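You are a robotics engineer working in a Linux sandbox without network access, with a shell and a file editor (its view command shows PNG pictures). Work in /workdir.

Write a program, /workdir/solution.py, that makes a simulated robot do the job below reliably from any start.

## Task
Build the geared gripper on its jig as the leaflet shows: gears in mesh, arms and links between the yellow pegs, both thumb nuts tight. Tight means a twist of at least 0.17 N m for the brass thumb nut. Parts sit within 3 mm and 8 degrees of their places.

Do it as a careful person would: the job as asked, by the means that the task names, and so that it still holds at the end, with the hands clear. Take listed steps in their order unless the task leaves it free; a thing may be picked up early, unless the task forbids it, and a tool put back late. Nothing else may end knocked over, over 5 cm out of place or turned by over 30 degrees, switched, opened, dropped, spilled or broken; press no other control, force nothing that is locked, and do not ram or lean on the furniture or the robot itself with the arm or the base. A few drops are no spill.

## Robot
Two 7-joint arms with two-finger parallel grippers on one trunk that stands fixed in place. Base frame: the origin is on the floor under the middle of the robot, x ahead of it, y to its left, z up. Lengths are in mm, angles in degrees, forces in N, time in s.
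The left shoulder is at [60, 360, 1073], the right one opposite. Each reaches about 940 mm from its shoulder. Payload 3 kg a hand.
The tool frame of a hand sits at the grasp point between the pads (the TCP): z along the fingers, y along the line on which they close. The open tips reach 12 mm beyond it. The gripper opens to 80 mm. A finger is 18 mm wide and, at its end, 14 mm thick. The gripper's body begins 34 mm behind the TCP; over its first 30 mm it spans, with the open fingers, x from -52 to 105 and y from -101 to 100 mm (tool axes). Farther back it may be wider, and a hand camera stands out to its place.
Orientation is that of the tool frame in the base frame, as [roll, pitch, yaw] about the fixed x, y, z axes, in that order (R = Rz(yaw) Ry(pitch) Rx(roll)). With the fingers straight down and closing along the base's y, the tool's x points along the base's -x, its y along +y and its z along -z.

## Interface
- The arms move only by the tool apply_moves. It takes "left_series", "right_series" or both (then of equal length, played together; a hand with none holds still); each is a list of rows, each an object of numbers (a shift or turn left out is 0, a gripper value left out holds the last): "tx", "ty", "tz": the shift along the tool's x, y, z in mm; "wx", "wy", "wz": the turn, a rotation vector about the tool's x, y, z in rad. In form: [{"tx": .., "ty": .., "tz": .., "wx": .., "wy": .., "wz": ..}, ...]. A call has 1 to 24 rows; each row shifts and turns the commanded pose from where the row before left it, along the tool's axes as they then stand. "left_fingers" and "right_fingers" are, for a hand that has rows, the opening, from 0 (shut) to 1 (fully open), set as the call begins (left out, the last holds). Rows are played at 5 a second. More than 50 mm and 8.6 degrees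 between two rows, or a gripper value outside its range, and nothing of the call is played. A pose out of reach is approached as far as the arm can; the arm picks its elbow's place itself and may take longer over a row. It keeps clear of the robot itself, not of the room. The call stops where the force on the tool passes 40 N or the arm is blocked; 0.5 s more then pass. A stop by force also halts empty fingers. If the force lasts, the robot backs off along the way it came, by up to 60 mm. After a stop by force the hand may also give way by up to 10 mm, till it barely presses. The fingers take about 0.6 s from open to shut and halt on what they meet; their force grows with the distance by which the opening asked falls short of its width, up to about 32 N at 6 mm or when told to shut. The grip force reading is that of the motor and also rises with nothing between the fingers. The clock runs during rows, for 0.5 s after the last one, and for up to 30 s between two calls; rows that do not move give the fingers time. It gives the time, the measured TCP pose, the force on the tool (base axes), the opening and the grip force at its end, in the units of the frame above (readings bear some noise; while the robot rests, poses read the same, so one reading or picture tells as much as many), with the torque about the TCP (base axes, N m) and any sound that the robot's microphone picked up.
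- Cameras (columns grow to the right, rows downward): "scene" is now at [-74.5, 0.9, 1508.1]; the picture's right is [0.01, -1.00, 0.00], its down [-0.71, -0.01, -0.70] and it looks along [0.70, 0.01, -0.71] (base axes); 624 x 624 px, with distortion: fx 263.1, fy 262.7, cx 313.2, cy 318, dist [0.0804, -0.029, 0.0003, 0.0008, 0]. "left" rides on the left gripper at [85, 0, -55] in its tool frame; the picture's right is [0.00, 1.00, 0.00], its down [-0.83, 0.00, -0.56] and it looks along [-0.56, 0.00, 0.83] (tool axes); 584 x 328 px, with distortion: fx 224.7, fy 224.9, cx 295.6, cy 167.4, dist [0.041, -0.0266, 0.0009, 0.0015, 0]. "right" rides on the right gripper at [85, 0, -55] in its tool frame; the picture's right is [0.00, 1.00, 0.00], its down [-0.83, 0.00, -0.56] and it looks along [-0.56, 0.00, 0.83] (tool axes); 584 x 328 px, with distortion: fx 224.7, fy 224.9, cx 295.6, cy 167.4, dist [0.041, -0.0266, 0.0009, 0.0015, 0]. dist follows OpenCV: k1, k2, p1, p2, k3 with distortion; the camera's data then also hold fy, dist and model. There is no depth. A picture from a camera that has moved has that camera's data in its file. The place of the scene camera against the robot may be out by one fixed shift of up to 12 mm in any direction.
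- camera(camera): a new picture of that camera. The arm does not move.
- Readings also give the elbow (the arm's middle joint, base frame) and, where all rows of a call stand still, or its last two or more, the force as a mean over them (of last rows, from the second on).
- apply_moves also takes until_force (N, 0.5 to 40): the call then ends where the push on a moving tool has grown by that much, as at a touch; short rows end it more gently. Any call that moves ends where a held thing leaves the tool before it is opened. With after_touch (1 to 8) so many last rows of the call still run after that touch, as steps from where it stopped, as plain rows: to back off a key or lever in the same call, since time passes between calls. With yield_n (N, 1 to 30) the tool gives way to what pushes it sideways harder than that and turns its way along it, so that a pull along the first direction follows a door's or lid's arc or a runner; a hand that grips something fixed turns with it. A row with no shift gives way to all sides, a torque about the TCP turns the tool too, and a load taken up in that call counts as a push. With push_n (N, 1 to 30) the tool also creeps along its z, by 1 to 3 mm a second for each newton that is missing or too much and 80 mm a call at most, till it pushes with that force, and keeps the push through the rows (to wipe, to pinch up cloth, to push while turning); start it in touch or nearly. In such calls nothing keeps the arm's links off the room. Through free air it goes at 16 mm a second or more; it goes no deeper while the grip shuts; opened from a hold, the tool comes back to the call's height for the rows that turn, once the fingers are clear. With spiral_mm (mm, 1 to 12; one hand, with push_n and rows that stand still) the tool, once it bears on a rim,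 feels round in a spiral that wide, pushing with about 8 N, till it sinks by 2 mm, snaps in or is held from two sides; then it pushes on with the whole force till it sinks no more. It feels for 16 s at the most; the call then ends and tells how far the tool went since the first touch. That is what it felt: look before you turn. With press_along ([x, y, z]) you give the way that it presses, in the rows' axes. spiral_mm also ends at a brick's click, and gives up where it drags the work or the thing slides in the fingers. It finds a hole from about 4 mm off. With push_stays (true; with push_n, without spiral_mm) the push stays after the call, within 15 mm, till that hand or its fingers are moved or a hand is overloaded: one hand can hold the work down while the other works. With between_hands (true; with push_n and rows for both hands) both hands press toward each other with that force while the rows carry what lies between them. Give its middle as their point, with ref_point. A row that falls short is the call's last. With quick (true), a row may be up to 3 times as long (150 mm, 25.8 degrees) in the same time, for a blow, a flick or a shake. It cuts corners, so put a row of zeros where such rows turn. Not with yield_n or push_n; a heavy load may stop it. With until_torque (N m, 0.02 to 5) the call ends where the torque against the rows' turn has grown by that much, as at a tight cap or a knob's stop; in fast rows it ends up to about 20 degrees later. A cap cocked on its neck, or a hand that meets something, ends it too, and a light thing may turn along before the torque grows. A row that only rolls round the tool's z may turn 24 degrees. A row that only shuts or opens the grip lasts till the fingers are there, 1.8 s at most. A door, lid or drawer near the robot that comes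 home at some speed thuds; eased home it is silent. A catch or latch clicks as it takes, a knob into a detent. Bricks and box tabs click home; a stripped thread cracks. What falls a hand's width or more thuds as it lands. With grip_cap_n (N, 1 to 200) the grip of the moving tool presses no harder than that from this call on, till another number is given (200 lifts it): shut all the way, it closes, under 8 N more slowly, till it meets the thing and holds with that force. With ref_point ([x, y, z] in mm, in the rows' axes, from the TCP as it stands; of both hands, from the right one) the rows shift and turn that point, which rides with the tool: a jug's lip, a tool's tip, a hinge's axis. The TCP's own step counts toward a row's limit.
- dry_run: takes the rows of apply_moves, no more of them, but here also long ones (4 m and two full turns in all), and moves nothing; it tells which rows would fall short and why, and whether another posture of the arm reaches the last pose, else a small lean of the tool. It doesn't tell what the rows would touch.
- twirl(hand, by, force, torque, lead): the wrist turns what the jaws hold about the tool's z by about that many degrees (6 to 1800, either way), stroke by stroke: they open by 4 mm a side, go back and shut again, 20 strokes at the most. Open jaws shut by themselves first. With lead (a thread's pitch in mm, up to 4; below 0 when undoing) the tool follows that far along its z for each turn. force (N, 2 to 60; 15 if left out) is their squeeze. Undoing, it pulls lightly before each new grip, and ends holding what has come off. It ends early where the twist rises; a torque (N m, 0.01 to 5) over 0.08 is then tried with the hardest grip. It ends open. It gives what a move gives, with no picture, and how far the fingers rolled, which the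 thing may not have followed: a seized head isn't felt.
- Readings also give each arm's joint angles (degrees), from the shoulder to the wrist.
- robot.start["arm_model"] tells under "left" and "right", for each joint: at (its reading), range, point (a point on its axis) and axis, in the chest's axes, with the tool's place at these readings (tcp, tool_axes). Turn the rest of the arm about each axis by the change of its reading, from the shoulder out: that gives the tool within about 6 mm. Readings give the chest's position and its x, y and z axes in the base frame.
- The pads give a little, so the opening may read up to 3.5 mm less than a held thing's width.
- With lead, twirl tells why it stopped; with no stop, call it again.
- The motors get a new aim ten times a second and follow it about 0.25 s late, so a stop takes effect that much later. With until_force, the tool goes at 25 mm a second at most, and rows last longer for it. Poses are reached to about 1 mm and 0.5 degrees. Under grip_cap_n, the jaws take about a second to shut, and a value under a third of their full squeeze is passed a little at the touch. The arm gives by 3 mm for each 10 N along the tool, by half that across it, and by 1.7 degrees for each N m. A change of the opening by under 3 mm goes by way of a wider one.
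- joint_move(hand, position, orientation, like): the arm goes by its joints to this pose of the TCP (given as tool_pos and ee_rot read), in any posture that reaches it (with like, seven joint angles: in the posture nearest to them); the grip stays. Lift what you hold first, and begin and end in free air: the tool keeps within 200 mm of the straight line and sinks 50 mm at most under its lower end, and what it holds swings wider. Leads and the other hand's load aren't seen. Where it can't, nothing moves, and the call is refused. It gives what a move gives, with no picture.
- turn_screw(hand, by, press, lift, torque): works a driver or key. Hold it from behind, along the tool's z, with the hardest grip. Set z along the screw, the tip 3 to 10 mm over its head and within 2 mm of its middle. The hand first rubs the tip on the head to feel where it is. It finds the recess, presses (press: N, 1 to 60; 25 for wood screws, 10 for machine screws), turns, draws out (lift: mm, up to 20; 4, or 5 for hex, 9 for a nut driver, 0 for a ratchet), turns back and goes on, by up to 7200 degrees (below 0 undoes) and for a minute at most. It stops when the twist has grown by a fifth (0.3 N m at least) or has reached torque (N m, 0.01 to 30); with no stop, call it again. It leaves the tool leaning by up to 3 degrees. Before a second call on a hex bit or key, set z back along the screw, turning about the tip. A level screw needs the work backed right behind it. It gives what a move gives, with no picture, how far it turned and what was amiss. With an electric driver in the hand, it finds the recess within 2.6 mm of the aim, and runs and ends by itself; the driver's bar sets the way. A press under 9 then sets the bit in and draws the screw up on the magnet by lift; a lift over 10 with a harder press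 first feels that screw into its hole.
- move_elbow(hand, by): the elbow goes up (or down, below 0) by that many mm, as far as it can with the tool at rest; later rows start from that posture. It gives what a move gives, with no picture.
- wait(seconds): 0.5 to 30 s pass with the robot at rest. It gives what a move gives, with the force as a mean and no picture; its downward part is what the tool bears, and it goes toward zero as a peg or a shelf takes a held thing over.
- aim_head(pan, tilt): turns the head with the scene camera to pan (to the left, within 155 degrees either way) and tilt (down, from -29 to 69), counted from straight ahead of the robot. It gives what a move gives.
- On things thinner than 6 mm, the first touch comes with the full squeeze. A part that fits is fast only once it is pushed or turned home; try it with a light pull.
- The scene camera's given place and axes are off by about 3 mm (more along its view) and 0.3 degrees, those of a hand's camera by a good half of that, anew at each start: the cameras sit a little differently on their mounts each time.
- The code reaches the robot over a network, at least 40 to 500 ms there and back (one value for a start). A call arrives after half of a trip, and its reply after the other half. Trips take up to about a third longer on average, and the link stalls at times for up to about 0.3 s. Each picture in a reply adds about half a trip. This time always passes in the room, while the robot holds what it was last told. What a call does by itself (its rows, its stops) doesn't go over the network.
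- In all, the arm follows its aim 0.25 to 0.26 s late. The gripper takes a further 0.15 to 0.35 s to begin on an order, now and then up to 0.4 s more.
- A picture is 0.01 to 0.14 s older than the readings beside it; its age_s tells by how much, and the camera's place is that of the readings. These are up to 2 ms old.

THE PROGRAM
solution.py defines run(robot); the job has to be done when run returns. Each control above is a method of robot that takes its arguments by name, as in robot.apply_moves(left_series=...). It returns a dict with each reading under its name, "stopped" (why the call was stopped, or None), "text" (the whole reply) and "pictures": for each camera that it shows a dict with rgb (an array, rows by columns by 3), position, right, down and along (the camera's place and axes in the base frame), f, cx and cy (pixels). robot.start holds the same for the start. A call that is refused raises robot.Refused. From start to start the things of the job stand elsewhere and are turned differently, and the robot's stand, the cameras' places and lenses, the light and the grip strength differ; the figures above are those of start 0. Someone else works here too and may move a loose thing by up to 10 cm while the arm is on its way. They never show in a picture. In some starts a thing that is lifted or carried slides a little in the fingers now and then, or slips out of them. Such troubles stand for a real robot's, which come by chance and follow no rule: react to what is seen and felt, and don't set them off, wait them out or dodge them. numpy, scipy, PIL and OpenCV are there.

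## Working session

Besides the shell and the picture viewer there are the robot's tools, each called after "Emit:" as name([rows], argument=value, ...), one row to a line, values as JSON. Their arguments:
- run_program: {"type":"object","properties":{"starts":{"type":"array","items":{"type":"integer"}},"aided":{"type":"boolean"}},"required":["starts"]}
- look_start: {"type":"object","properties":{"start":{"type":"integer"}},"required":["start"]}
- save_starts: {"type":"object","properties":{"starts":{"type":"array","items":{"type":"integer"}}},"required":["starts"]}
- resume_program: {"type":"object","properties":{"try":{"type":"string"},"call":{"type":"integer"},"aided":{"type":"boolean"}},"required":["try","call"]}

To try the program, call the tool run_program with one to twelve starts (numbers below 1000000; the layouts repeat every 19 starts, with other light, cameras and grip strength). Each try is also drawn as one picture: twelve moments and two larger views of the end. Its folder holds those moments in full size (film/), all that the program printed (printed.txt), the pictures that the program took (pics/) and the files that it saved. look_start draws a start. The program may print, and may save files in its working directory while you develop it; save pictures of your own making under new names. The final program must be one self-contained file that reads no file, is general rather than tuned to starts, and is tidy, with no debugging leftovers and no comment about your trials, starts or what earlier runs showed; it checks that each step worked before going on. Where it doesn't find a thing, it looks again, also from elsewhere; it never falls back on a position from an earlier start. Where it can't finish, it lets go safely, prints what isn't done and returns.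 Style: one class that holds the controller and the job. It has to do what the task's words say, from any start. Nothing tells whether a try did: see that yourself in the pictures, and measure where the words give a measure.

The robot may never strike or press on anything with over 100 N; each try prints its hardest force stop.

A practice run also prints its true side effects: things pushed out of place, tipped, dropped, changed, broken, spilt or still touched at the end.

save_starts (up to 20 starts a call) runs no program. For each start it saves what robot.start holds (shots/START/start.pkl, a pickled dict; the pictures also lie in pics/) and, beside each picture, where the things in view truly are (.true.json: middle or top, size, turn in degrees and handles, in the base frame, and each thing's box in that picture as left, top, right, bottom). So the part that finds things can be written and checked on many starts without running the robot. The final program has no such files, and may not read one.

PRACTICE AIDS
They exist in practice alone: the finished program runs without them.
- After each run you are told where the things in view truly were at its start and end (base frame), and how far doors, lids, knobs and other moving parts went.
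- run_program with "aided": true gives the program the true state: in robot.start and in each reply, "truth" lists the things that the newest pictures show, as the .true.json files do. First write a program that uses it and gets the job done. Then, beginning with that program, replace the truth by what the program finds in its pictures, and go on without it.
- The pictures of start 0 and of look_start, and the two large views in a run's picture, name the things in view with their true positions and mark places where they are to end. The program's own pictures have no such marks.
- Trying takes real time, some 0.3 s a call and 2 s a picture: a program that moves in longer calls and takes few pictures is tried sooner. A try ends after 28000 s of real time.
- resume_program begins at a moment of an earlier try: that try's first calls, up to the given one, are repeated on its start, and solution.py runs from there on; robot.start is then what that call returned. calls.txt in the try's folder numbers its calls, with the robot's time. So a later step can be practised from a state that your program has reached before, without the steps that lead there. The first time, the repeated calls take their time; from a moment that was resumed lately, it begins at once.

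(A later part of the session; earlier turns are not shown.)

```bash
cd /workdir; cat src/a_shapes.py; cat src/c_space.py
```

```text
"""Builds the geared gripper on its jig.

Lengths are in mm and angles in degrees; a pose is a 4x4 matrix.  A hand's pose has its
origin at the TCP, x away from the hand camera, y along the closing line and z up the fingers.
"""
from contextlib import suppress
from functools import lru_cache, partial
from itertools import groupby, product
from types import SimpleNamespace as Record

import cv2
import numpy as np
from numpy.linalg import inv, norm
from scipy import ndimage
from scipy.spatial import KDTree
from scipy.spatial.transform import Rotation

# ---------------------------------------------------------------- geometry


def frame(x=0.0, y=0.0, z=0.0, yaw=0.0, pitch=0.0, roll=0.0):
    pose = np.eye(4)
    pose[:3, :3] = Rotation.from_euler("xyz", [roll, pitch, yaw], degrees=True).as_matrix()
    pose[:3, 3] = x, y, z
    return pose


def moved(pose, points):
    return np.asarray(points, float) @ pose[:3, :3].T + pose[:3, 3]


def raised(pose, by):
    return frame(z=by) @ pose


def heading(pose):
    return np.degrees(np.arctan2(pose[1, 0], pose[0, 0]))


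def lean(pose):
    return np.degrees(np.arccos(np.clip(pose[2, 2], -1, 1)))


def wrap(angle, period=360.0):
    return (angle + period / 2) % period - period / 2


def near(pose, other, distance, angle):
    turn = np.degrees(np.arccos(np.clip((np.sum(pose[:3, :3] * other[:3, :3]) - 1) / 2, -1, 1)))
    return norm(pose[:3, 3] - other[:3, 3]) < distance and turn < angle


def between(start, end, share):
    step = inv(start) @ end
    step[:3, :3] = Rotation.from_rotvec(share * Rotation.from_matrix(step[:3, :3]).as_rotvec()).as_matrix()
    step[:3, 3] *= share
    return start @ step


def polar(radius, angle):
    angle = np.radians(angle)
    return np.stack([radius * np.cos(angle), radius * np.sin(angle)], -1)


def at_height(points, z):
    return np.concatenate([points, np.zeros(points.shape[:-1] + (1,)) + np.asarray(z)[..., None]], -1)


def solve(errors, values, spread, tolerance):
    """Robust least squares; spread tells how far from zero each value is likely to be."""
    for _ in range(2):
        rest = errors(values)
        slopes = np.stack([(errors(values + nudge) - rest) / 0.01 for nudge in 0.01 * np.eye(len(values))], 1)
        step, prior = np.zeros(len(values)), np.asarray(spread, float) ** -2
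        for _ in range(6):
            weighted = slopes.T / (1 + ((rest + slopes @ step) / tolerance) ** 2)
            step = -np.linalg.solve(weighted @ slopes + np.diag(prior), weighted @ rest + prior * values)
        values = values + step
    return values


# ---------------------------------------------------------------- shapes: each is a list of prisms


def disc(x, y, radius, corners=24):
    return polar(radius, np.arange(corners) * 360 / corners) + (x, y)


def box(x0, x1, y0, y1):
    (x0, x1), (y0, y1) = sorted((x0, x1)), sorted((y0, y1))
    return np.array([(x0, y0), (x1, y0), (x1, y1), (x0, y1)], float)


def hull(*outlines):
    return cv2.convexHull(np.vstack(outlines).astype(np.float32))[:, 0].astype(float)


def bar(start, end, radius):
    return hull(disc(*start, radius), disc(*end, radius))


def cog(flank, angles):
    """Outline of a gear; flank lists (radius, half width) of a tooth from root to tip."""
    tooth = np.array([(r, -w) for r, w in flank] + list(flank[::-1]))
    return np.vstack([moved(frame(yaw=a), at_height(tooth, 0))[:, :2] for a in angles])


def prism(colour, outline, low, high, holes=()):
    """A prism, with points and outward normals spread along its outline and its holes."""
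    rings = [outline] + [disc(*hole)[::-1] for hole in holes]
    points, normals, inner = [], [], []
    for number, ring in enumerate(rings):
        for a, b in zip(ring, np.roll(ring, -1, 0)):
            count = max(1, round(norm(b - a) / 2))
            points += [a + (b - a) * (k + 0.5) / count for k in range(count)]
            normals += [np.array([b[1] - a[1], a[0] - b[0], 0]) / norm(b - a)] * count
            inner += [number > 0] * count
    levels = np.linspace(low, high, int(np.ceil((high - low) / 2)) + 1)
    return Record(colour=colour, outline=outline, low=low, high=high,
                  slices=np.array([at_height(np.vstack(rings), z) for z in levels]),
                  ends=np.cumsum([0] + [len(ring) for ring in rings]),
                  points=np.array(points), normals=np.array(normals), inner=np.array(inner))


def joined(*solids):
    """Prisms as one shape, without the edge points where one runs into another."""
    for solid in solids:
        probes = solid.points + 0.5 * solid.normals[:, :2]
        covers = [other.outline.astype(np.float32) for other in solids
                  if other is not solid and other.low < solid.high <= other.high]
        keep = [all(cv2.pointPolygonTest(cover, tuple(probe), False) < 0 for cover in covers) for probe in probes]
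        solid.points, solid.normals, solid.inner = solid.points[keep], solid.normals[keep], solid.inner[keep]
    return list(solids)


def pin(x, y, low, high, radius=2.6, colour="steel"):
    return prism(colour, disc(x, y, radius, 10), low, high)


ARM, ARM_ANGLE, JAW_SPAN, JAW_SLANT = 44.6, 37.5, (33.75, -11), 18.05
GEAR_PIN, LINK_PIN, PINION_PIN = (0, 20), (33.75, 9), (-33.3, -20)
STUDS = (20.8, 0), (-32.8, 14)
PEGS = (67.8, 23.6), (56.6, 38.1), (34.0, 34.7), (22.6, 49.1)
JIG_HEIGHT, COVER_SEAT, THICKNESS = 17.8, 8.3, 8.0


def both_sides(places):
    return [(x, side * y) for x, y in places for side in (1, -1)]


def jaw_shape(side):
    return joined(prism("green", bar((0, 0), (33.75, -11 * side), 7.6), 0, 8, [(0, 0, 3.2), (33.75, -11 * side, 3.2)]),
                  prism("green", bar((44, -15 * side), (70, -25.1 * side), 6.3), 0, 8),
                  prism("green", box(61.1, 82.9, -21.2 * side, -28.2 * side), 0, 22),
                  prism("pink", box(61.1, 82.9, -28.2 * side, -34.2 * side), 0, 22))


SHAPES = {
    "jig": [prism("grey", box(-55, 125, -65, 65), -JIG_HEIGHT, -0.1),
            prism("red", hull(*[disc(-42, y, 8) for y in (26, -26)], *[disc(34, y, 12) for y in (22, -22)]), 0, 0),
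            pin(*PINION_PIN, 0, 14)]
    + [pin(x, y, 0, 18.3) for x, y in both_sides([GEAR_PIN, LINK_PIN])]
    + [pin(x, y, 0, 25.5, 3.0) for x, y in STUDS]
    + [pin(x, y, 0, 4.5, 1.6, "yellow") for x, y in both_sides(PEGS)]
    + [pin(x, y, 0, 8, 4.0, "grey") for x, y in both_sides([(110, 22)])],
    "gear arm": joined(
        prism("green", np.vstack([cog([(15.5, 2.67), (19.5, 2.37), (22.9, 1.45)], 7.5 + 30 * np.arange(1, 11)),
                                  polar(15.7, [-34, -20, 0])]), 0, 8, [(0, 0, 3.05)]),
        prism("green", bar((12, 0), (ARM, 0), 6.6), 0, 8), pin(ARM, 0, 8, 20)),
    "link": [prism("white", bar((0, 0), (ARM, 0), 6.7), 0, 8, [(0, 0, 3.0)]), pin(ARM, 0, 8, 20)],
    "pinion": [prism("black", cog([(8.8, 2.3), (13.0, 2.3), (16.2, 1.2)], 22.5 + 45 * np.arange(8)), 0, 8),
               prism("black", disc(0, 0, 6.0, 8), 8, 26)],
    "left jaw": jaw_shape(1),
    "right jaw": jaw_shape(-1),
    "cover": [prism("pink", box(-44.8, 43.1, -29.6, 29.6), 0, 8,
                    [(x, y, 3.4) for x, y in both_sides([GEAR_PIN, LINK_PIN]) + list(STUDS)]
                    + [(*PINION_PIN, 6.85)])],
    "nut": [prism("brass", disc(0, 0, 12.5), 4.5, 15, [(0, 0, 3.0)]), pin(0, 0, 0, 4.5, 6.0, "collar")],
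}
PARTS = [kind for kind in SHAPES if kind != "jig"]
SYMMETRY = {"pinion": 45, "nut": 15}
# Poses that look much like the true one from afar.
LOOKALIKES = {"link": [frame(ARM, yaw=180)], "cover": [frame(-1.7, yaw=180)], "pinion": [frame(yaw=15), frame(yaw=30)]}
# A finger in three steps from its tip: thickness, lower and upper end.
FINGER = (14, -12, 10), (20, 10, 19), (26, 19, 34)


def fingers(opening):
    return [prism("finger", box(-9, 9, side * opening / 2, side * (opening / 2 + thickness)), low, high)
            for side in (1, -1) for thickness, low, high in FINGER]


def thing(kind, pose):
    return Record(kind=kind, shape=SHAPES[kind], pose=pose, fresh=False)


def carried(things, pose):
    """The things, moved as one body that brings the first of them to the pose."""
    return [thing(item.kind, pose @ inv(things[0].pose) @ item.pose) for item in things]


def rim(item):
    return moved(item.pose, np.vstack([at_height(solid.points, solid.low) for solid in item.shape]))


def bottom(item):
    return min(moved(item.pose, solid.slices)[..., 2].min() for solid in item.shape)


def middle(item):
    outline = np.vstack([solid.outline for solid in item.shape])
    return moved(item.pose, [*(outline.min(0) + outline.max(0)) / 2, THICKNESS / 2])


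def footprint(kind):
    return sum(cv2.contourArea(solid.outline.astype(np.float32)) for solid in SHAPES[kind])


# ---------------------------------------------------------------- room for the hands

SIDES = {"left": 1, "right": -1}
# The widest opening; how far the fingertips, and the part of the pads that grips, are beyond the TCP.
OPEN, TIP, PAD = 80.0, 12.0, 8.0
TOOL = np.diag([-1.0, 1, -1, 1])
CAMERA = frame(-85, 0, 55, yaw=90, roll=145.79)
# Boxes round the gripper's body, its camera and the wrist: x, y and z ranges in the hand's frame.
BODY = [(-20, 20, -101, 101, 34, 50), (-31, 31, -101, 101, 50, 105), (20, 52, -18, 18, 42, 80),
        (-110, -20, -22, 22, 48, 80), (-45, 45, -45, 45, 105, 170)]
# From roomy to tight: the gap between an open finger and the part, the margin round the hand, the cost.
ROOM = (6.0, 4.0, 0), (4.0, 2.5, 1), (3.0, 1.2, 3), (2.0, 0.5, 7)
# Where a hand looks over its side of the table: ahead of the jig, aside of it, above the table, turned outward.
LOOKOUTS = (-90, 110, 170, 0), (20, 130, 170, 0), (20, 270, 170, 0), (-90, 270, 170, 0), (-40, 470, 280, -30)
CELL, UNSEEN, WALL, LEAFLET_LEAN = 4, 200.0, 1000.0, 0.3


def shoulder(hand):
    return np.array([60.0, 360.0 * SIDES[hand], 1073.0])


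def bearing(hand, pose):
    x, y, _ = pose[:3, 3] - shoulder(hand)
    return np.degrees(np.arctan2(y, x))


def swing(hand, pose):
    """How far the last joint is from the middle of its range."""
    return wrap(heading(pose) - bearing(hand, pose) + 45 * SIDES[hand])


def in_reach(hand, pose):
    to_shoulder = shoulder(hand) - moved(pose, (0, 0, 207))
    along = to_shoulder @ pose[:3, 2]
    stretch = np.hypot(along, norm(to_shoulder - along * pose[:3, 2]) - 88)
    return stretch < 712 and lean(pose) < 59 and abs(swing(hand, pose)) < 152


def drawn_in(hand, pose):
    """The pose, drawn toward the shoulder until it is well within reach."""
    offset = pose[:2, 3] - shoulder(hand)[:2]
    return frame(*offset * min(0, 780 / norm(offset) - 1)) @ pose


def way(hand, start, end, pace, turn=8.0):
    """Poses from start to end, at most pace and turn apart, turning the way that the wrist can."""
    ends = np.array([[*pose[:3, 3], swing(hand, pose) + bearing(hand, pose) - 45 * SIDES[hand],
                      *Rotation.from_matrix(pose[:3, :3]).as_euler("xyz", degrees=True)[1::-1]]
                     for pose in (start, end)])
    *shift, yaw, pitch, roll = np.abs(ends[1] - ends[0])
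    steps = int(np.ceil(max(norm(shift) / pace, np.hypot(yaw + roll, pitch) / turn, 1)))
    return [frame(*values) for values in np.linspace(*ends, steps + 1)]


def row(start, end):
    step = TOOL @ inv(start) @ end @ TOOL
    values = *step[:3, 3], *Rotation.from_matrix(step[:3, :3]).as_rotvec()
    return dict(zip(("tx", "ty", "tz", "wx", "wy", "wz"), map(float, values)))


def skin(limits, margin, below, spacing):
    """Points on the bottom and the sides of a box that is grown by the margins."""
    x0, x1, y0, y1, z0, z1 = limits
    ranges = (x0 - margin, x1 + margin), (y0 - margin, y1 + margin), (z0 - below, z1)
    grid = np.stack(np.meshgrid(*[np.linspace(a, b, int((b - a) / spacing) + 2) for a, b in ranges], indexing="ij"), -1)
    return np.vstack([face.reshape(-1, 3) for face in (grid[0], grid[-1], grid[:, 0], grid[:, -1], grid[:, :, 0])])


@lru_cache(maxsize=256)
def hand_points(width, opening, margin):
    """The skin of a hand whose fingers sweep from the opening to the width."""
    points = [skin(limits, margin + 2, 3, 9) for limits in BODY]
    for outer, low, high in FINGER:
        side = skin((-9, 9, width / 2 + margin, opening / 2 + outer, low, high), margin, 0.7, 3 if low < 0 else 6)
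        points += [side, side * (1, -1, 1)]
    return np.vstack(points).astype(np.float32)


def clearance(relief, points):
    """How far the lowest of the points is above the relief."""
    columns, rows = np.rint(points[:, :2] - relief.origin).astype(int).T
    heights = relief.heights[rows.clip(0, relief.heights.shape[0] - 1), columns.clip(0, relief.heights.shape[1] - 1)]
    return np.min(points[:, 2] - heights)


def stance(relief, hand, pose, grasp, most_lift=0.0, rooms=ROOM):
    """The cheapest way to open the hand at a pose, or up to most_lift above it; None if there is no room."""
    best = None
    for gap, margin, cost in rooms if in_reach(hand, pose) else ():
        if best is None or cost < best.cost:
            opening = min(grasp.span + 2 * gap, OPEN)
            lift = max(0.0, -clearance(relief, moved(pose, hand_points(grasp.width, opening, margin))))
            if lift <= most_lift and (best is None or cost + lift < best.cost):
                best = Record(cost=cost + lift, pose=raised(pose, lift), lift=lift, opening=opening)
    return best


def make_chart(jig):
    """A map of how high things may stand above the table; it starts out unseen."""
    x, y, z = jig.pose[:3, 3]
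    ground = np.stack(np.meshgrid(x + np.arange(-340, 340, CELL), y + np.arange(-640, 640, CELL)), -1)
    return Record(ground=ground, table=z - JIG_HEIGHT, jig=moved(jig.pose, (125, 0, 0)),
                  heights=np.full(ground.shape[:2], UNSEEN), covered=np.zeros(ground.shape[:2], bool))


def cells(chart, points):
    return (points[..., :2] - chart.ground[0, 0]) / CELL


def carve(chart, view, known):
    """Lowers the chart wherever the view looks through to the table, and notes what known things cover."""
    hidden = grown(outline_mask(view, view.occluders), 4)
    table = (~grown(~view.masks["lit table"], 1) & ~hidden).astype(np.uint8)
    _, labels, stats, _ = cv2.connectedComponentsWithStats(table)
    if not table.any() or stats[1:, 4].max() < 8000:
        return
    table = labels == stats[1:, 4].argmax() + 1
    covered = grown(outline_mask(view, known), 6) & ~hidden
    beside = grown(paint(known, partial(cells, chart), chart.heights.shape, lambda *_: 1), 4)
    chart.covered |= beside & (sample(covered, project(view, at_height(chart.ground, chart.table))) > 0.5)
    for height in (0, 5, *range(10, int(UNSEEN), 10)):
        pixels = project(view, at_height(chart.ground, chart.table + height))
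        clear = sample(table | (covered & (height >= 40)), pixels) > 0.9
        chart.heights[clear & (chart.heights > height)] = height


def make_relief(chart, things):
    """The chart at 1 mm, with the air before the table, the wall, the leaning leaflet and the known things."""
    heights, (x, y) = chart.heights.copy(), np.moveaxis(chart.ground, -1, 0)
    bare = heights == 0
    if bare.any():
        top = cv2.fillConvexPoly(np.zeros(bare.shape, np.uint8), hull(np.argwhere(bare)[:, ::-1]).astype(np.int32), 1)
        heights[(top > 0) & chart.covered] = 0
        fronts = np.where(bare, x, np.inf).min(1, keepdims=True)
        front = np.median(fronts[np.isfinite(fronts)])
        heights[x < np.where(fronts < front + 50, fronts, front - 60)] = 0
    blocked = np.cumsum((heights > 20) & (x > chart.jig[0] - 20), 1) > 0
    feet = np.where(bare & ~blocked, x, chart.jig[0]).max(1)
    aside = y[:, 0] - chart.jig[1]
    foot = np.percentile(feet[np.abs(aside) < 180], 70)
    heights[(heights >= UNSEEN) & (x > chart.jig[0])] = WALL
    heights = cv2.dilate(heights, np.ones((3, 3)))
    for side in (side * aside for side in (1, -1)):
        edge = side[(feet > foot + 30) & (side > 150)].min(initial=250)
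        behind = ((0 <= side) & (side < edge + CELL))[:, None] & (x >= foot - 2 * CELL)
        heights[behind] = np.maximum(x[behind] - foot + CELL, 0) / LEAFLET_LEAN
    heights = cv2.resize(heights + chart.table, None, fx=CELL, fy=CELL, interpolation=cv2.INTER_NEAREST)
    origin = chart.ground[0, 0] - (CELL - 1) / 2
    tops = paint(things, lambda points: points[..., :2] - origin, heights.shape, lambda _, __, height: height)
    return Record(origin=origin, heights=np.maximum(heights, tops))


def elbow_room(chart, relief, height):
    """A function that tells how far points are from anything higher than this, or zero if off the table."""
    low = relief.heights[::CELL, ::CELL] < chart.table + height
    room = ndimage.distance_transform_edt(low) * CELL * ~grown((chart.heights > 0) & ~chart.covered, 3)
    return lambda points: sample(room, cells(chart, points), 0, cv2.INTER_NEAREST)


def grasp_at(pose, width, cost=0.0, shift=0.0, roll=0.0, spare=0.0):
    """A hand's pose in the frame of the part that it holds.

    The open hand may stand shifted or rolled against that, and shove or tip the part as it shuts.
    It may also stand higher by what there is to spare.
    """
    return Record(pose=pose, width=width, cost=cost, spare=spare, span=width + 2 * abs(shift) + abs(roll) / 4,
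                  skew=frame(0, shift, -PAD, roll=roll) @ frame(z=PAD))


def hand_at(x, y, tips, yaw, pitch):
    return frame(x, y, tips + 6 * abs(np.sin(np.radians(pitch))), yaw, pitch) @ frame(z=TIP)


def grasps(x, y, yaws, width, cost=0.0, tips=2.5, pitches=(0, -10, 10, -20, 20)):
    """The grasps on one place of a part that are fit for mounting it; the first heading is the better one."""
    return [grasp_at(hand_at(x, y, tips, yaw, pitch), width, cost + 2 * number + abs(pitch) / 3)
            for number, yaw in enumerate(yaws) for pitch in pitches]


def jaw_grasps(side):
    slant = -JAW_SLANT * side
    return sum([grasps(*polar(along, slant), (slant, slant + 180), 15.2, cost)
                for along, cost in ((17.75, 0), (9, 2), (27, 2))], [])


GRASPS = {
    "gear arm": grasps(33, 0, [0], 13.2) + grasps(42, 0, [0], 13.2, 2),
    "link": grasps(41, 0, [0], 13.4) + grasps(44, 0, [0], 13.4, 1),
    "pinion": grasps(0, 0, [22.5], 11.1, tips=13),
    "left jaw": jaw_grasps(1),
    "right jaw": jaw_grasps(-1),
    "cover": sum([grasps(x, 0, (0, 180), 59.2, cost) for x, cost in ((-10, 0), (5, 1), (-22, 2))], []),
    "nut": grasps(0, 0, [0], 25.0, tips=7.5, pitches=[0]),
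}


def jaw_pinches(side):
    slant, on_block = -JAW_SLANT * side, ((0, 13.0, 0), (90, 21.8, 0), (90 - 22 * side, 25.0, 8))
    return [(*polar(along, slant), [slant], 15.2, 2.5, 4, 0) for along in (3, 18, 32)] \
        + [(50, -17.3 * side, [-21.2 * side], 12.6, 2.5, 4, 3)] \
        + [(72, -27.7 * side, [yaw], width, 10, 16, cost) for yaw, width, cost in on_block]


# Where a part can be pinched just to fetch it: place, headings, width, lowest and highest fingertips, cost.
BY_PIN = ARM, 0, range(0, 180, 15), 5.2, 10, 14, 6
PINCHES = {
    "gear arm": [(33, 0, [0], 13.2, 2.5, 4, 0), (42, 0, [0], 13.2, 2.5, 4, 0),
                 (0, 0, [-37.5, -7.5, 22.5], 45.0, 2.5, 4, 0), BY_PIN],
    "link": [(along, 0, [0], 13.4, 2.5, 4, 0) for along in (3, 22, 41)] + [BY_PIN],
    "pinion": [(0, 0, [7.5, 22.5, 37.5], 11.5, 11, 20, 0)],
    "left jaw": jaw_pinches(1),
    "right jaw": jaw_pinches(-1),
    "cover": [(x, 0, [0], 59.2, 2.5, 4, 0) for x in (-36, -18, 0, 18, 34)],
    "nut": [(0, 0, [0], 25.0, 2.5, 11, 0)],
}


@lru_cache(maxsize=None)
def pinches(kind):
    """All the grasps that serve to fetch a part from a tight spot, cheapest first."""
    found = []
    for x, y, yaws, width, low, high, cost in PINCHES[kind]:
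        shifts = np.array([0, -0.5, 0.5, -1, 1]) * ((OPEN - width) / 2 - 4)
        for yaw, pitch, roll, shift in product(yaws, range(-45, 46, 15), range(-15, 16, 5), shifts):
            slope = abs(np.sin(np.radians(roll)))
            lever = abs(polar(1, yaw) @ (middle(thing(kind, frame()))[:2] - (x, y)))
            price = cost + abs(pitch) / 4 + abs(roll) / 2 + abs(shift) * (0.25 + lever / 100)
            tips = low + (width / 2 + 6) * slope
            spare = high - tips - (width / 2 + abs(shift)) * slope
            for flip in (0, 180)[:1 if kind in SYMMETRY else 2] if spare >= 0 and roll * shift <= 0 else ():
                found.append(grasp_at(hand_at(x, y, tips, yaw + flip, pitch), width, price, shift, roll, spare))
    return sorted(found, key=lambda grasp: grasp.cost)


# At what height a round part is gripped across however it lies, and from how far off its axis.
ACROSS = {"pinion": (21, 105), "nut": (9.75, 180)}


@lru_cache(maxsize=None)
def rescues(kind):
    """The grasps on a part that leans, lies on something or is on its side; the fingers may reach below it."""
    found = []
    for x, y, yaws, width, low, high, cost in PINCHES[kind]:
        if kind in ACROSS:
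            height, most = ACROSS[kind]
            return [grasp_at(frame(x, y, height, yaw, pitch) @ frame(z=PAD - 3), width, spare=8)
                    for yaw, pitch in product(yaws, range(-most, most + 1, 15))]
        for yaw, flip, pitch in product(yaws, (0, 180), range(-90, 91, 15)):
            price = cost + abs(pitch) / 6
            if abs(pitch) > 45:
                pose = frame(x, y, high + 6, yaw + flip, pitch) @ frame(z=PAD - 3)
                found.append(grasp_at(pose, width, price, spare=5))
                continue
            for roll in range(-30, 31, 10) if width < 30 else (-8, 0, 8):
                tips = low - 1 - width / 2 * abs(np.sin(np.radians(roll))) if low < THICKNESS else low + 3
                found.append(grasp_at(hand_at(x, y, tips, yaw + flip, pitch), width, price + abs(roll) / 3,
                                      0, roll, min(high - low + 1, high - tips + 1)))
                for side, across, spare in (90, THICKNESS, 5), (-90, THICKNESS, 5), (180, width, 2):
                    pose = frame(x, y, THICKNESS / 2, yaw + flip, 0, side) @ frame(pitch=pitch) @ frame(z=PAD)
                    if high < THICKNESS and width < 20:
                        found.append(grasp_at(pose, across, price + 22 + abs(roll) / 3, 0, roll, spare))
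    return sorted(found, key=lambda grasp: grasp.cost)


# Where a fingertip can press on a part to draw it along: place, height, how far beside the place it
# may rest, and by how much it may come down short of that and feel its way there.
PRESSES = {"gear arm": (5, 0, 8, (0, 12), [0]), "link": (20, 0, 8, (0, 6), [0]), "pinion": (0, 0, 8, [15], [0]),
           "left jaw": (34, -11, 8, (0, 6), [0]), "right jaw": (34, 11, 8, (0, 6), [0]),
           "cover": (0, 0, 8, (0, 20), [0]), "nut": (0, 0, 15, [0], (0, 3, 6, 9))}


@lru_cache(maxsize=None)
def presses(kind):
    """Poses of the wide open hand that have one fingertip on the part, cheapest first."""
    x, y, top, asides, shorts = PRESSES[kind]
    found = []
    for yaw, pitch, roll, aside, short, side in product(range(0, SYMMETRY.get(kind, 360), 7), range(-30, 31, 15),
                                                        (0, 5)[:1 + (top > 10)], asides, shorts, (1, -1)):
        tip = hand_at(x, y, top - 1, yaw, pitch) @ frame(-5 * np.sign(pitch), side * aside, -TIP)
        pose = tip @ frame(roll=-side * roll) @ frame(0, side * (OPEN + FINGER[0][0]) / 2, TIP)
        found.append(grasp_at(pose, OPEN, (abs(pitch) + roll + aside) / 4 + short))
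        found[-1].skew = inv(pose) @ frame(*polar(side * short, yaw + 90)) @ pose
    return sorted(found, key=lambda grasp: grasp.cost)


def laying(kind, grasp):
    """The grasp, on a level part in its place, that lays a part held like this on the table as level as can be."""
    options = []
    for pitch, roll in product(range(-55, 56, 5), range(-20, 21, 5)):
        tilt = frame(pitch=pitch, roll=roll)
        part = thing(kind, tilt @ inv(grasp.pose))
        drop = max(0, bottom(part) + 0.3 - moved(tilt, hand_points(0, grasp.width + 12, 1.2))[:, 2].min())
        level = frame(*middle(part)[:2], bottom(part) - drop, heading(part.pose))
        level = level @ frame(*-middle(thing(kind, frame()))[:2])
        options.append(grasp_at(inv(level) @ tilt, grasp.width, lean(part.pose) + 1.5 * drop))
    return min(options, key=lambda option: option.cost)


def alike(kind, pose):
    """The poses in which a part is the same as in this one."""
    return [pose @ frame(yaw=turn) for turn in range(0, 360, SYMMETRY.get(kind, 360))]


def best_stance(relief, hand, kind, pose, grasp, most_lift=0.0, like=None):
    """The cheapest stance for a grasp on a part at this pose, heading away from the shoulder or like another pose."""
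    def price(option):
        if like is None:
            aside = abs(wrap(heading(option.pose) - bearing(hand, option.pose)))
            return option.cost + aside / 100 + abs(option.pose[2, 1]) * 10
        return option.cost + abs(wrap(heading(option.pose) - heading(like))) / 10

    options = [stance(relief, hand, twin @ grasp.pose @ grasp.skew, grasp, most_lift + grasp.spare)
               for twin in alike(kind, pose)]
    return min(filter(None, options), default=None, key=price)


def holds(relief, kind, pose, grasps, most_lift=0.0):
    """The cheapest ways to have a hand on a part at this pose, cheapest first."""
    found = []
    for grasp, hand in product(grasps, SIDES):
        if len(found) >= 8 and grasp.cost > min(hold.cost for hold in found) + 12:
            continue
        option = best_stance(relief, hand, kind, pose, grasp, most_lift)
        if option:
            found.append(Record(hand=hand, grasp=grasp, stance=option, cost=option.cost + grasp.cost))
    return sorted(found, key=lambda hold: hold.cost)
```

```bash
cd /workdir; cat src/b_vision.py
```

```text
# ---------------------------------------------------------------- vision

# Logarithms of red over green and of blue over green.
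HUES = {"table": (-0.67, 0.22), "blue": (-0.75, 0.75), "neutral": (0.0, 0.03), "green": (-0.24, -0.62),
        "brass": (0.25, -1.0), "pink": (0.49, 0.13), "red": (0.92, 0.22)}
# Logarithm of the brightness over that of the table.
SHADES = {"black": (-9, 0.25), "dark": (-9, -0.45), "grey": (-0.35, 0.6), "white": (0.5, 9)}
# What falls off across the upper edge of a thing of this colour; across the whole outline of a black one.
CONTRASTS = {"green": lambda r, g, b: g, "white": lambda r, g, b: g, "brass": lambda r, g, b: r,
             "pink": lambda r, g, b: 0.6 * r + 0.4 * b, "red": lambda r, g, b: r - g,
             "black": lambda *rgb: -np.ptp(rgb, axis=0)}
FLAT = 30, 30, 0, 30, 0, 0
# The share of its edges that must be found for a thing to count as seen.
SURE = {"jig": 0.5, "gear arm": 0.65, "link": 0.7, "pinion": 0.42, "left jaw": 0.6, "right jaw": 0.6,
        "cover": 0.65, "nut": 0.6}


def camera_pose(picture):
    pose, axes = frame(*picture["position"]), [picture[axis] for axis in ("right", "down", "along")]
    pose[:3, :3] = Rotation.from_matrix(np.transpose(axes)).as_matrix()
    return pose


def make_view(picture, pose, occluders=()):
    """A picture, taken by a camera at pose, with a mask for each colour."""
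    rgb = picture["rgb"].astype(np.float32)
    log = np.log(cv2.GaussianBlur(rgb, (0, 0), 0.8) + 1)
    hue = np.argmin([np.hypot(log[..., 0] - log[..., 1] - red, log[..., 2] - log[..., 1] - blue)
                     for red, blue in HUES.values()], axis=0)
    masks = {name: hue == number for number, name in enumerate(HUES)}
    shade = log[..., 1] - np.median(log[..., 1][masks["table"]] if masks["table"].any() else log[..., 1])
    masks.update({name: masks["neutral"] & (low < shade) & (shade < high) for name, (low, high) in SHADES.items()})
    masks["blackish"] = grown(masks["black"], 2)
    masks["lit table"] = masks["table"] & (np.abs(shade) < 0.55)
    return Record(rgb=rgb, pose=pose, occluders=list(occluders), masks=masks, dist=picture["dist"],
                  focal=np.array([picture["f"], picture["fy"]]), centre=np.array([picture["cx"], picture["cy"]]))


def project(view, points):
    local = (points - view.pose[:3, 3]) @ view.pose[:3, :3]
    depth = np.maximum(local[..., 2:], norm(local[..., :2], axis=-1, keepdims=True) / 20 + 1e-6)
    x, y = np.moveaxis(local[..., :2] / depth, -1, 0)
    k1, k2, p1, p2, _ = view.dist
    square = np.minimum(x * x + y * y, 3.0)
    radial = 1 + k1 * square + k2 * square ** 2
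    lens = [x * radial + 2 * p1 * x * y + p2 * (square + 2 * x * x),
            y * radial + 2 * p2 * x * y + p1 * (square + 2 * y * y)]
    return np.stack(lens, -1) * view.focal + view.centre


def sample(image, pixels, outside=0.0, method=cv2.INTER_LINEAR):
    where = np.asarray(pixels, np.float32).reshape(len(pixels), -1, 2)
    values = cv2.remap(image.astype(np.float32, copy=False), where, None, method, borderValue=outside)
    return values.reshape(pixels.shape[:-1])


def paint(things, to_pixels, size, value):
    """Draws things slice by slice from below; value(thing, prism, height) gives each slice's shade."""
    slices = []
    for item in things:
        for solid in item.shape:
            points = moved(item.pose, solid.slices)
            pixels = np.round(8 * to_pixels(points)).astype(np.int32)
            slices += [(height, item, solid, rings) for height, rings in zip(points[..., 2].max(1), pixels)]
    image = np.zeros(size, np.float32)
    for height, item, solid, rings in sorted(slices, key=lambda entry: entry[0]):
        polygons = [rings[start:end] for start, end in zip(solid.ends, solid.ends[1:])]
        cv2.fillPoly(image, polygons, float(value(item, solid, height)), shift=3)
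    return image


def outline_mask(view, things):
    return paint(things, partial(project, view), view.rgb.shape[:2], lambda *_: 1) > 0


def trace(view, things, others, span):
    """Finds the edges of things within span pixels of where they are expected.

    Gives the edge points, their places and normals in the picture, and how many should have shown.
    """
    colours = list(CONTRASTS)
    own = {id(item) for item in things}

    def label(item, solid, _):
        return (colours + ["steel", solid.colour]).index(solid.colour) + 1 + 10 * (id(item) in own)

    labels = paint(things + list(others) + view.occluders, partial(project, view), view.rgb.shape[:2], label)
    steps = np.arange(-span - 2, span + 2.1, 0.5)
    found, expected = [(np.zeros((0, 3)), np.zeros((0, 2)), np.zeros((0, 2)))], 0
    for item, solid in [(item, solid) for item in things for solid in item.shape if solid.colour in colours]:
        eye = moved(inv(item.pose), view.pose[:3, 3])
        front, back = (solid.high, solid.low) if eye[2] > solid.low else (solid.low, solid.high)
        side_shows = np.sum((eye[:2] - solid.points) * solid.normals[:, :2], 1) > 0
        whole = solid.colour == "black" or lean(item.pose) > 50
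        local = at_height(solid.points, np.where(side_shows & whole, back, front))
        points = moved(item.pose, local)
        pixels = project(view, points)
        along = project(view, moved(item.pose, local + 0.2 * np.cross((0, 0, 1), solid.normals))) - pixels
        along /= norm(along, axis=1, keepdims=True) + 1e-9
        out = along[:, ::-1] * (1, -1)
        outward = project(view, moved(item.pose, local + 0.2 * solid.normals)) - pixels
        out *= np.sign(np.sum(out * outward, 1, keepdims=True))
        number = colours.index(solid.colour) + 1
        inside = sample(labels, pixels - 1.5 * out, -1, cv2.INTER_NEAREST)
        beyond = sample(labels, pixels + 2.0 * out, -1, cv2.INTER_NEAREST)
        if whole:
            open_edge = (beyond % 10 < len(colours) + 1) & (beyond % 10 != number)
        else:
            open_edge = (solid.inner | side_shows | (beyond % 10 != number)) & (beyond % 10 != len(colours) + 1)
        shows = (inside == number + 10) & (beyond >= 0) & open_edge
        expected += shows.sum()
        lines = pixels[:, None] + steps[:, None] * out[:, None]
        contrast = CONTRASTS[solid.colour](*cv2.split(view.rgb))
        profile = np.mean([sample(contrast, lines + k * along[:, None]) for k in (-0.7, 0, 0.7)], 0)
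        fall = -2 * ndimage.gaussian_filter1d(profile, 1.4, axis=1, order=1)
        mask = view.masks[{"white": "neutral", "black": "blackish"}.get(solid.colour, solid.colour)]
        coloured = sample(mask, lines - 2.0 * out[:, None]) > 0.3
        peak = (fall >= np.roll(fall, 1, 1)) & (fall >= np.roll(fall, -1, 1)) & (np.abs(steps) <= span)
        strength = fall * (peak & coloured) / (1 + (steps / span) ** 2)
        best, rows = np.clip(strength.argmax(1), 1, len(steps) - 2), np.arange(len(pixels))
        before, top, after = (fall[rows, best + k] for k in (-1, 0, 1))
        offset = steps[best] + 0.25 * (before - after) / np.minimum(before - 2 * top + after, -1e-6)
        good = shows & (strength[rows, best] > 2.0)
        found.append((points[good], (pixels + offset[:, None] * out)[good], out[good]))
    return (*map(np.vstack, zip(*found)), expected)


def edge_errors(view, edges, change=np.eye(4)):
    points, pixels, normals, _ = edges
    return np.sum((project(view, moved(change, points)) - pixels) * normals, 1)


def fit(views, things, others=(), freedom=FLAT, pivot=None, spans=(5, 3, 2)):
    """Moves things as one body onto their edges in the views.

    freedom tells how far they may be off about the pivot: x, y, z, yaw, pitch, roll.
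    Gives the first thing's pose and the share of the expected edges that were found there.
    """
    pivot = things[0].pose if pivot is None else pivot
    free = np.flatnonzero(freedom)

    def change(values):
        return pivot @ frame(*np.eye(6)[:, free] @ values) @ inv(pivot)

    values = np.zeros(len(free))
    for span in spans:
        current = change(values)
        edges = [trace(view, carried(things, current @ things[0].pose), others, span) for view in views]

        def errors(trial):
            step = change(trial) @ inv(current)
            return np.concatenate([edge_errors(view, found, step) for view, found in zip(views, edges)])

        values = solve(errors, values, np.array(freedom)[free], span / 5)
    expected = sum(found[3] for found in edges)
    return change(values) @ things[0].pose, np.sum(np.abs(errors(values)) < 0.8) / max(expected, 25)


def search(view, things, height, centre, radius, period=360, count=3, cell=3.0):
    """Likely poses, with scores, of the body that things make up, lying level with its middle near the centre."""
    anchor = frame(*moved(inv(things[0].pose), middle(things[0]))[:2])
    colours = list({solid.colour for item in things for solid in item.shape} & set(view.masks))
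    eye, centre, reach = view.pose[:3, 3], np.array(centre[:2]), int(radius / cell)
    half = int((norm(np.ptp(rim(things[0])[:, :2], axis=0)) / 2 + 40) / cell)
    axis = cell * np.arange(-half - reach, half + reach + 1)
    ground = np.stack(np.meshgrid(centre[0] + axis, centre[1] + axis), -1)
    pixels, hidden = project(view, at_height(ground, height)), outline_mask(view, view.occluders)
    seen = [sample(np.where(hidden, 0.3, view.masks[colour]), pixels, 0.3) for colour in colours]

    def to_cells(points):
        on_ground = eye[:2] + (points[..., :2] - eye[:2]) * (height - eye[2]) / (points[..., 2:] - eye[2])
        return 2 * ((on_ground - centre) / cell + half) + 0.5

    turns, scores = np.arange(0, period, 5.0), []
    for turn in turns:
        plan = paint(carried(things, frame(*centre, height, turn) @ inv(anchor)), to_cells, (4 * half + 2,) * 2,
                     lambda _, solid, __: (colours + [solid.colour]).index(solid.colour) + 1)
        score = 0
        for number, image in enumerate(seen, 1):
            face = plan == number
            border = grown(face, 5) & ~face & (plan <= len(colours))
            weights = 4 * (face - border * face.sum() / max(border.sum(), 1)) / np.sum(plan > 0)
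            weights = cv2.resize(weights.astype(np.float32), None, fx=0.5, fy=0.5, interpolation=cv2.INTER_AREA)
            score = score + cv2.matchTemplate(image, weights, cv2.TM_CCORR)
        scores.append(score)
    scores, poses = np.array(scores), []
    for _ in range(min(count, len(turns))):
        turn, row, column = np.unravel_index(scores.argmax(), scores.shape)
        poses.append((frame(*ground[row + half, column + half], height, turns[turn]) @ inv(anchor), scores.max()))
        scores[np.abs(wrap(turns - turns[turn], period)) < period / 10] = -1
    return poses


def ground_point(view, pixel, height):
    ray = cv2.undistortPoints(np.array([[(pixel - view.centre) / view.focal]]), np.eye(3), np.array(view.dist))
    ray = view.pose[:3, :3] @ [*ray.ravel(), 1]
    return view.pose[:3, 3] + ray * (height - view.pose[2, 3]) / min(ray[2], -0.01)


def grown(mask, pixels):
    return cv2.dilate(mask.astype(np.uint8), np.ones((2 * pixels + 1,) * 2, np.uint8)) > 0


def patches(mask):
    """The connected patches of a mask, largest first, each with its middle pixel."""
    mask = cv2.morphologyEx(mask.astype(np.uint8), cv2.MORPH_OPEN, np.ones((3, 3), np.uint8))
    _, labels, stats, middles = cv2.connectedComponentsWithStats(mask)
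    return [(labels == number, middles[number]) for number in np.argsort(-stats[1:, 4])[:12] + 1
            if stats[number, 4] >= 40]


def in_sight(view, item, others=()):
    """The share of a thing that the view shows, and how much of that has the thing's colour."""
    plain = Record(**{**vars(view), "centre": view.centre + 150})
    whole = paint([item], partial(project, plain), np.add(view.rgb.shape[:2], 300), lambda *_: 1)
    shown = paint([item, *others, *view.occluders], partial(project, view), view.rgb.shape[:2],
                  lambda owner, *_: owner is item) > 0
    colours = {solid.colour for solid in item.shape} & set(view.masks)
    coloured = np.any([view.masks[name] for name in colours | ({"grey"} if "white" in colours else set())], 0)
    return np.array([shown.sum() / max(whole.sum(), 1), coloured[shown].sum() / max(shown.sum(), 1)])


def misfit(view, item, region):
    """How much of the colour spread in a region of the picture the faces of a thing leave unexplained."""
    def face(_, solid, height):
        top = height > moved(item.pose, at_height(solid.outline, solid.high))[:, 2].max() - 0.01
        return 1 + 2 * [other.colour for other in item.shape].index(solid.colour) + top

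    faces = paint([item], partial(project, view), region.shape, face)[region]
    colours = view.rgb[region]
    spread = sum(colours[faces == number].var(0).sum() * np.mean(faces == number) for number in np.unique(faces))
    return spread / colours.var(0).sum()


def on_table(view, patch, explained):
    patch, explained, table = (np.pad(mask, 8) for mask in (patch, explained, view.masks["table"]))
    around = grown(patch, 8) & ~grown(patch, 4) & ~explained
    return table[around].sum() > 0.5 * around.sum()


def recognise(view, patch, centre, kinds, height, others):
    """The part that best explains a patch of colour, or None."""
    tries, first = [], np.clip(5 * view.focal[0] // norm(centre - view.pose[:3, 3]), 7, 12)
    for kind in kinds:
        for pose, score in search(view, [thing(kind, frame())], height, centre, 33, SYMMETRY.get(kind, 360)):
            for other in [frame(), *LOOKALIKES.get(kind, [])] if score > 0.4 else []:
                found, quality = fit([view], [thing(kind, pose @ other)], others, spans=(first, 7, 4, 2, 2))
                if quality > SURE[kind]:
                    tries.append((quality, thing(kind, found)))
    tries = [item for quality, item in tries if quality > max(entry[0] for entry in tries) - 0.2]
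    explained = outline_mask(view, others + view.occluders)
    region = grown(patch | outline_mask(view, tries), 2) & ~explained
    best = min(tries, key=lambda item: misfit(view, item, region), default=None)
    if best and np.all(in_sight(view, best, others) > (0.75, 0.45)):
        outline = outline_mask(view, [best])
        return best if on_table(view, outline, explained) and patch.sum() < 2.5 * outline.sum() else None
    return None


def stains(view, kinds, height, others):
    """Unexplained patches on the table in the colour of these kinds, each with its place and the kinds it may be."""
    explained, found = grown(outline_mask(view, others + view.occluders), 2), []
    for patch, pixel in patches(view.masks[SHAPES[kinds[0]][0].colour] & ~explained):
        centre = ground_point(view, pixel, height + THICKNESS / 2)
        distance = norm(centre - view.pose[:3, 3])
        area = patch.sum() * (distance / view.focal[0]) ** 2
        likely = [kind for kind in kinds if 0.4 * footprint(kind) < area < 20000]
        if likely and distance < 420 and on_table(view, patch, explained):
            found.append((patch, centre, likely))
    return found


def detect(view, height, others):
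    """The parts that lie level on the table, besides the things that are known."""
    found = []
    for colour in dict.fromkeys(SHAPES[kind][0].colour for kind in PARTS):
        kinds = [kind for kind in PARTS if SHAPES[kind][0].colour == colour]
        for stain in stains(view, kinds, height, others + found):
            found += filter(None, [recognise(view, *stain, height, others + found)])
    return found


def stray_masks(view, kind, others, ground):
    """Where a view leaves room for this part, and where it shows the part's colour on nothing that is known."""
    colours = {solid.colour for solid in SHAPES[kind]} & set(CONTRASTS)
    coloured = np.any([view.masks[{"black": "dark"}.get(colour, colour)] for colour in colours], 0)
    colours |= {"pink": {"red"}, "white": {"steel"}, "brass": {"yellow"}}.get(SHAPES[kind][0].colour, set())
    known = paint(others, partial(project, view), coloured.shape, lambda _, solid, __: solid.colour in colours)
    hidden, before_ground = outline_mask(view, view.occluders), np.zeros(coloured.shape, bool)
    pixels = project(view, ground).astype(int)[:, ::-1]
    before_ground[tuple(pixels[np.all((pixels >= 0) & (pixels < coloured.shape), 1)].T)] = True
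    return coloured | hidden, coloured & grown(before_ground, 5) & ~grown(known > 0, 2) & ~grown(hidden, 4)


def surface(kind):
    """Points on the coloured faces of a part, counted from its middle."""
    points = []
    for solid in [solid for solid in SHAPES[kind] if solid.colour in CONTRASTS]:
        grid = product(*[np.arange(low, high, 3) for low, high in zip(solid.outline.min(0), solid.outline.max(0))])
        inside = [point for point in grid if cv2.pointPolygonTest(solid.outline.astype(np.float32), point, False) > 0]
        points += [at_height(np.vstack([inside, solid.points]), z) for z in (solid.low, solid.high)]
    return np.vstack(points) - middle(thing(kind, frame()))


def evolve(views, masks, kind, lump, roll):
    """Poses of a part's middle, rolled about so far either way, that fit the masks round a lump; best first."""
    random, gaps, wanted = np.random.default_rng(0), [], []
    points = random.permutation(surface(kind))[:200]
    for view, (allowed, fresh) in zip(views, masks):
        pixels = random.permutation(np.argwhere(fresh)[:, ::-1]).astype(np.float32)
        wanted.append(pixels[KDTree(project(view, lump)).query(pixels)[0] < 8][:50])
        gaps.append(ndimage.distance_transform_edt(~allowed).clip(0, 8))

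    def mismatch(values):
        turns = Rotation.from_euler("xyz", values[:, :2:-1], degrees=True).as_matrix()
        total = np.maximum(np.hypot(values[:, 4], np.abs(values[:, 5]) - roll) - 55, 0)
        for view, gap, pixels in zip(views, gaps, wanted):
            drawn = project(view, points @ turns.transpose(0, 2, 1) + values[:, None, :3]).astype(np.float32)
            squares = (np.sum(drawn ** 2, 2, keepdims=True) - 2 * drawn @ pixels.T).min(1) + np.sum(pixels ** 2, 1)
            total += sample(gap, drawn, 1).mean(1) + np.sqrt(squares.clip(0, 144)).sum(1) / max(len(pixels), 1)
        return total

    best = np.array([[*lump.mean(0), 10 * number, 0, roll * (-1) ** number] for number in range(36)])
    for spread in np.geomspace(1.5, 0.1, 20):
        steps = random.normal(size=(len(best), 16, 6)) * (5, 5, 4, 15, 15, 15) * (np.arange(16) > 0)[:, None]
        values = best[:, None] + spread * steps
        costs = mismatch(values.reshape(-1, 6)).reshape(len(best), -1)
        best = values[np.arange(len(best)), costs.argmin(1)]
    return [frame(*values) for values in best[np.argsort(costs.min(1))]]


def find_stray(views, kind, others, space, inside, ground):
    """A part that may lie askew, at the inside points of a grid and seen against the ground points; or None."""
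    masks, home = [stray_masks(view, kind, others, ground) for view in views], frame(*-middle(thing(kind, frame())))
    votes = [sample(0.6 * allowed + 0.4 * fresh, project(view, space)) for view, (allowed, fresh) in zip(views, masks)]
    labels = ndimage.label(np.mean(votes, 0) * inside > 0.83)[0]
    sizes = np.bincount(labels.ravel())[1:]
    best, most = None, (0.55 if kind == "nut" else 0.85) * SURE[kind]
    for label, roll in product([label + 1 for label in np.argsort(-sizes)[:3] if sizes[label] > 10], (0, 90)):
        guesses = []
        for guess in evolve(views, masks, kind, space[labels == label], roll):
            if not any(near(guess, other, 1.5, 4) for other in guesses):
                guesses += [guess @ home @ other @ inv(home) for other in [frame(), *LOOKALIKES.get(kind, [])]]
        for guess in guesses[:16]:
            pose, quality = fit(views, [thing(kind, guess @ home)], others, (5, 5, 5, 10, 10, 10), guess, (5, 3, 2, 2))
            quality *= 0.9 if lean(pose) > 50 else 1
            if quality > most and np.mean([fresh[outline_mask(view, [thing(kind, pose)])].sum()
                                           for view, (_, fresh) in zip(views, masks)]) > 0.2 * footprint(kind):
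                best, most = thing(kind, pose), quality
        if most > 0.8:
            break
    return place_collar(views, best, ground[0, 2]) if best and kind == "nut" else best


def place_collar(views, nut, table):
    """The nut or the nut turned over: its disc fits both, but its collar is brass and can't be inside the table."""
    flipped = thing("nut", nut.pose @ frame(z=19.5, roll=180))
    if lean(nut.pose) > 50:
        return max(nut, flipped, key=lambda item: sum(in_sight(view, item)[1] for view in views))
    return flipped if bottom(nut) < table - 2.2 else nut


def spot_jig(view):
    """The jig, found by its red plate, whose size in the picture also tells its height; or None."""
    plate = cv2.contourArea(SHAPES["jig"][1].outline.astype(np.float32))
    for patch, _ in patches(view.masks["red"])[:4]:
        corners = hull(np.argwhere(patch)[:, ::-1])
        below = np.array([ground_point(view, pixel, view.pose[2, 3] - 100)[:2] for pixel in corners], np.float32)
        height = view.pose[2, 3] - 100 * np.sqrt(plate / max(cv2.contourArea(below), 1))
        if not 80 < view.pose[2, 3] - height < 500:
            continue
        centre = ground_point(view, corners.mean(0), height)
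        for guess, score in search(view, [thing("jig", frame())], height, centre, 60, count=1):
            pose, quality = fit([view], [thing("jig", guess)], (), (30, 30, 30, 30, 0, 0), spans=(6, 4, 2))
            if score > 0.35 and quality > 0.7:
                return thing("jig", pose)
    return None


def adjust_camera(views, guesses, jig):
    """The correction of the camera's pose that makes views of the jig agree.

    Sets the views right, and also gives the jig's pose and the share of its edges that fit.
    """
    reported, values = [view.pose for view in views], np.zeros(9)

    def jig_pose(trial):
        return jig @ frame(*trial[6:8], 0, trial[8])

    def errors(trial):
        for view, pose in zip(views, reported):
            view.pose = pose @ frame(*trial[:6])
        return np.concatenate([edge_errors(view, found, jig_pose(trial) @ inv(guess))
                               for view, found, guess in zip(views, edges, guesses)])

    for tolerance in (5, 0.4, 0.4):
        edges = [trace(view, [thing("jig", guess)], (), 2) for view, guess in zip(views, guesses)]
        values = solve(errors, values, (10, 10, 10, 1, 1, 1, 30, 30, 30), tolerance)
        quality = np.sum(np.abs(errors(values)) < 0.8) / sum(found[3] for found in edges)
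        guesses = [jig_pose(values)] * len(views)
    return frame(*values[:6]), jig_pose(values), quality
```

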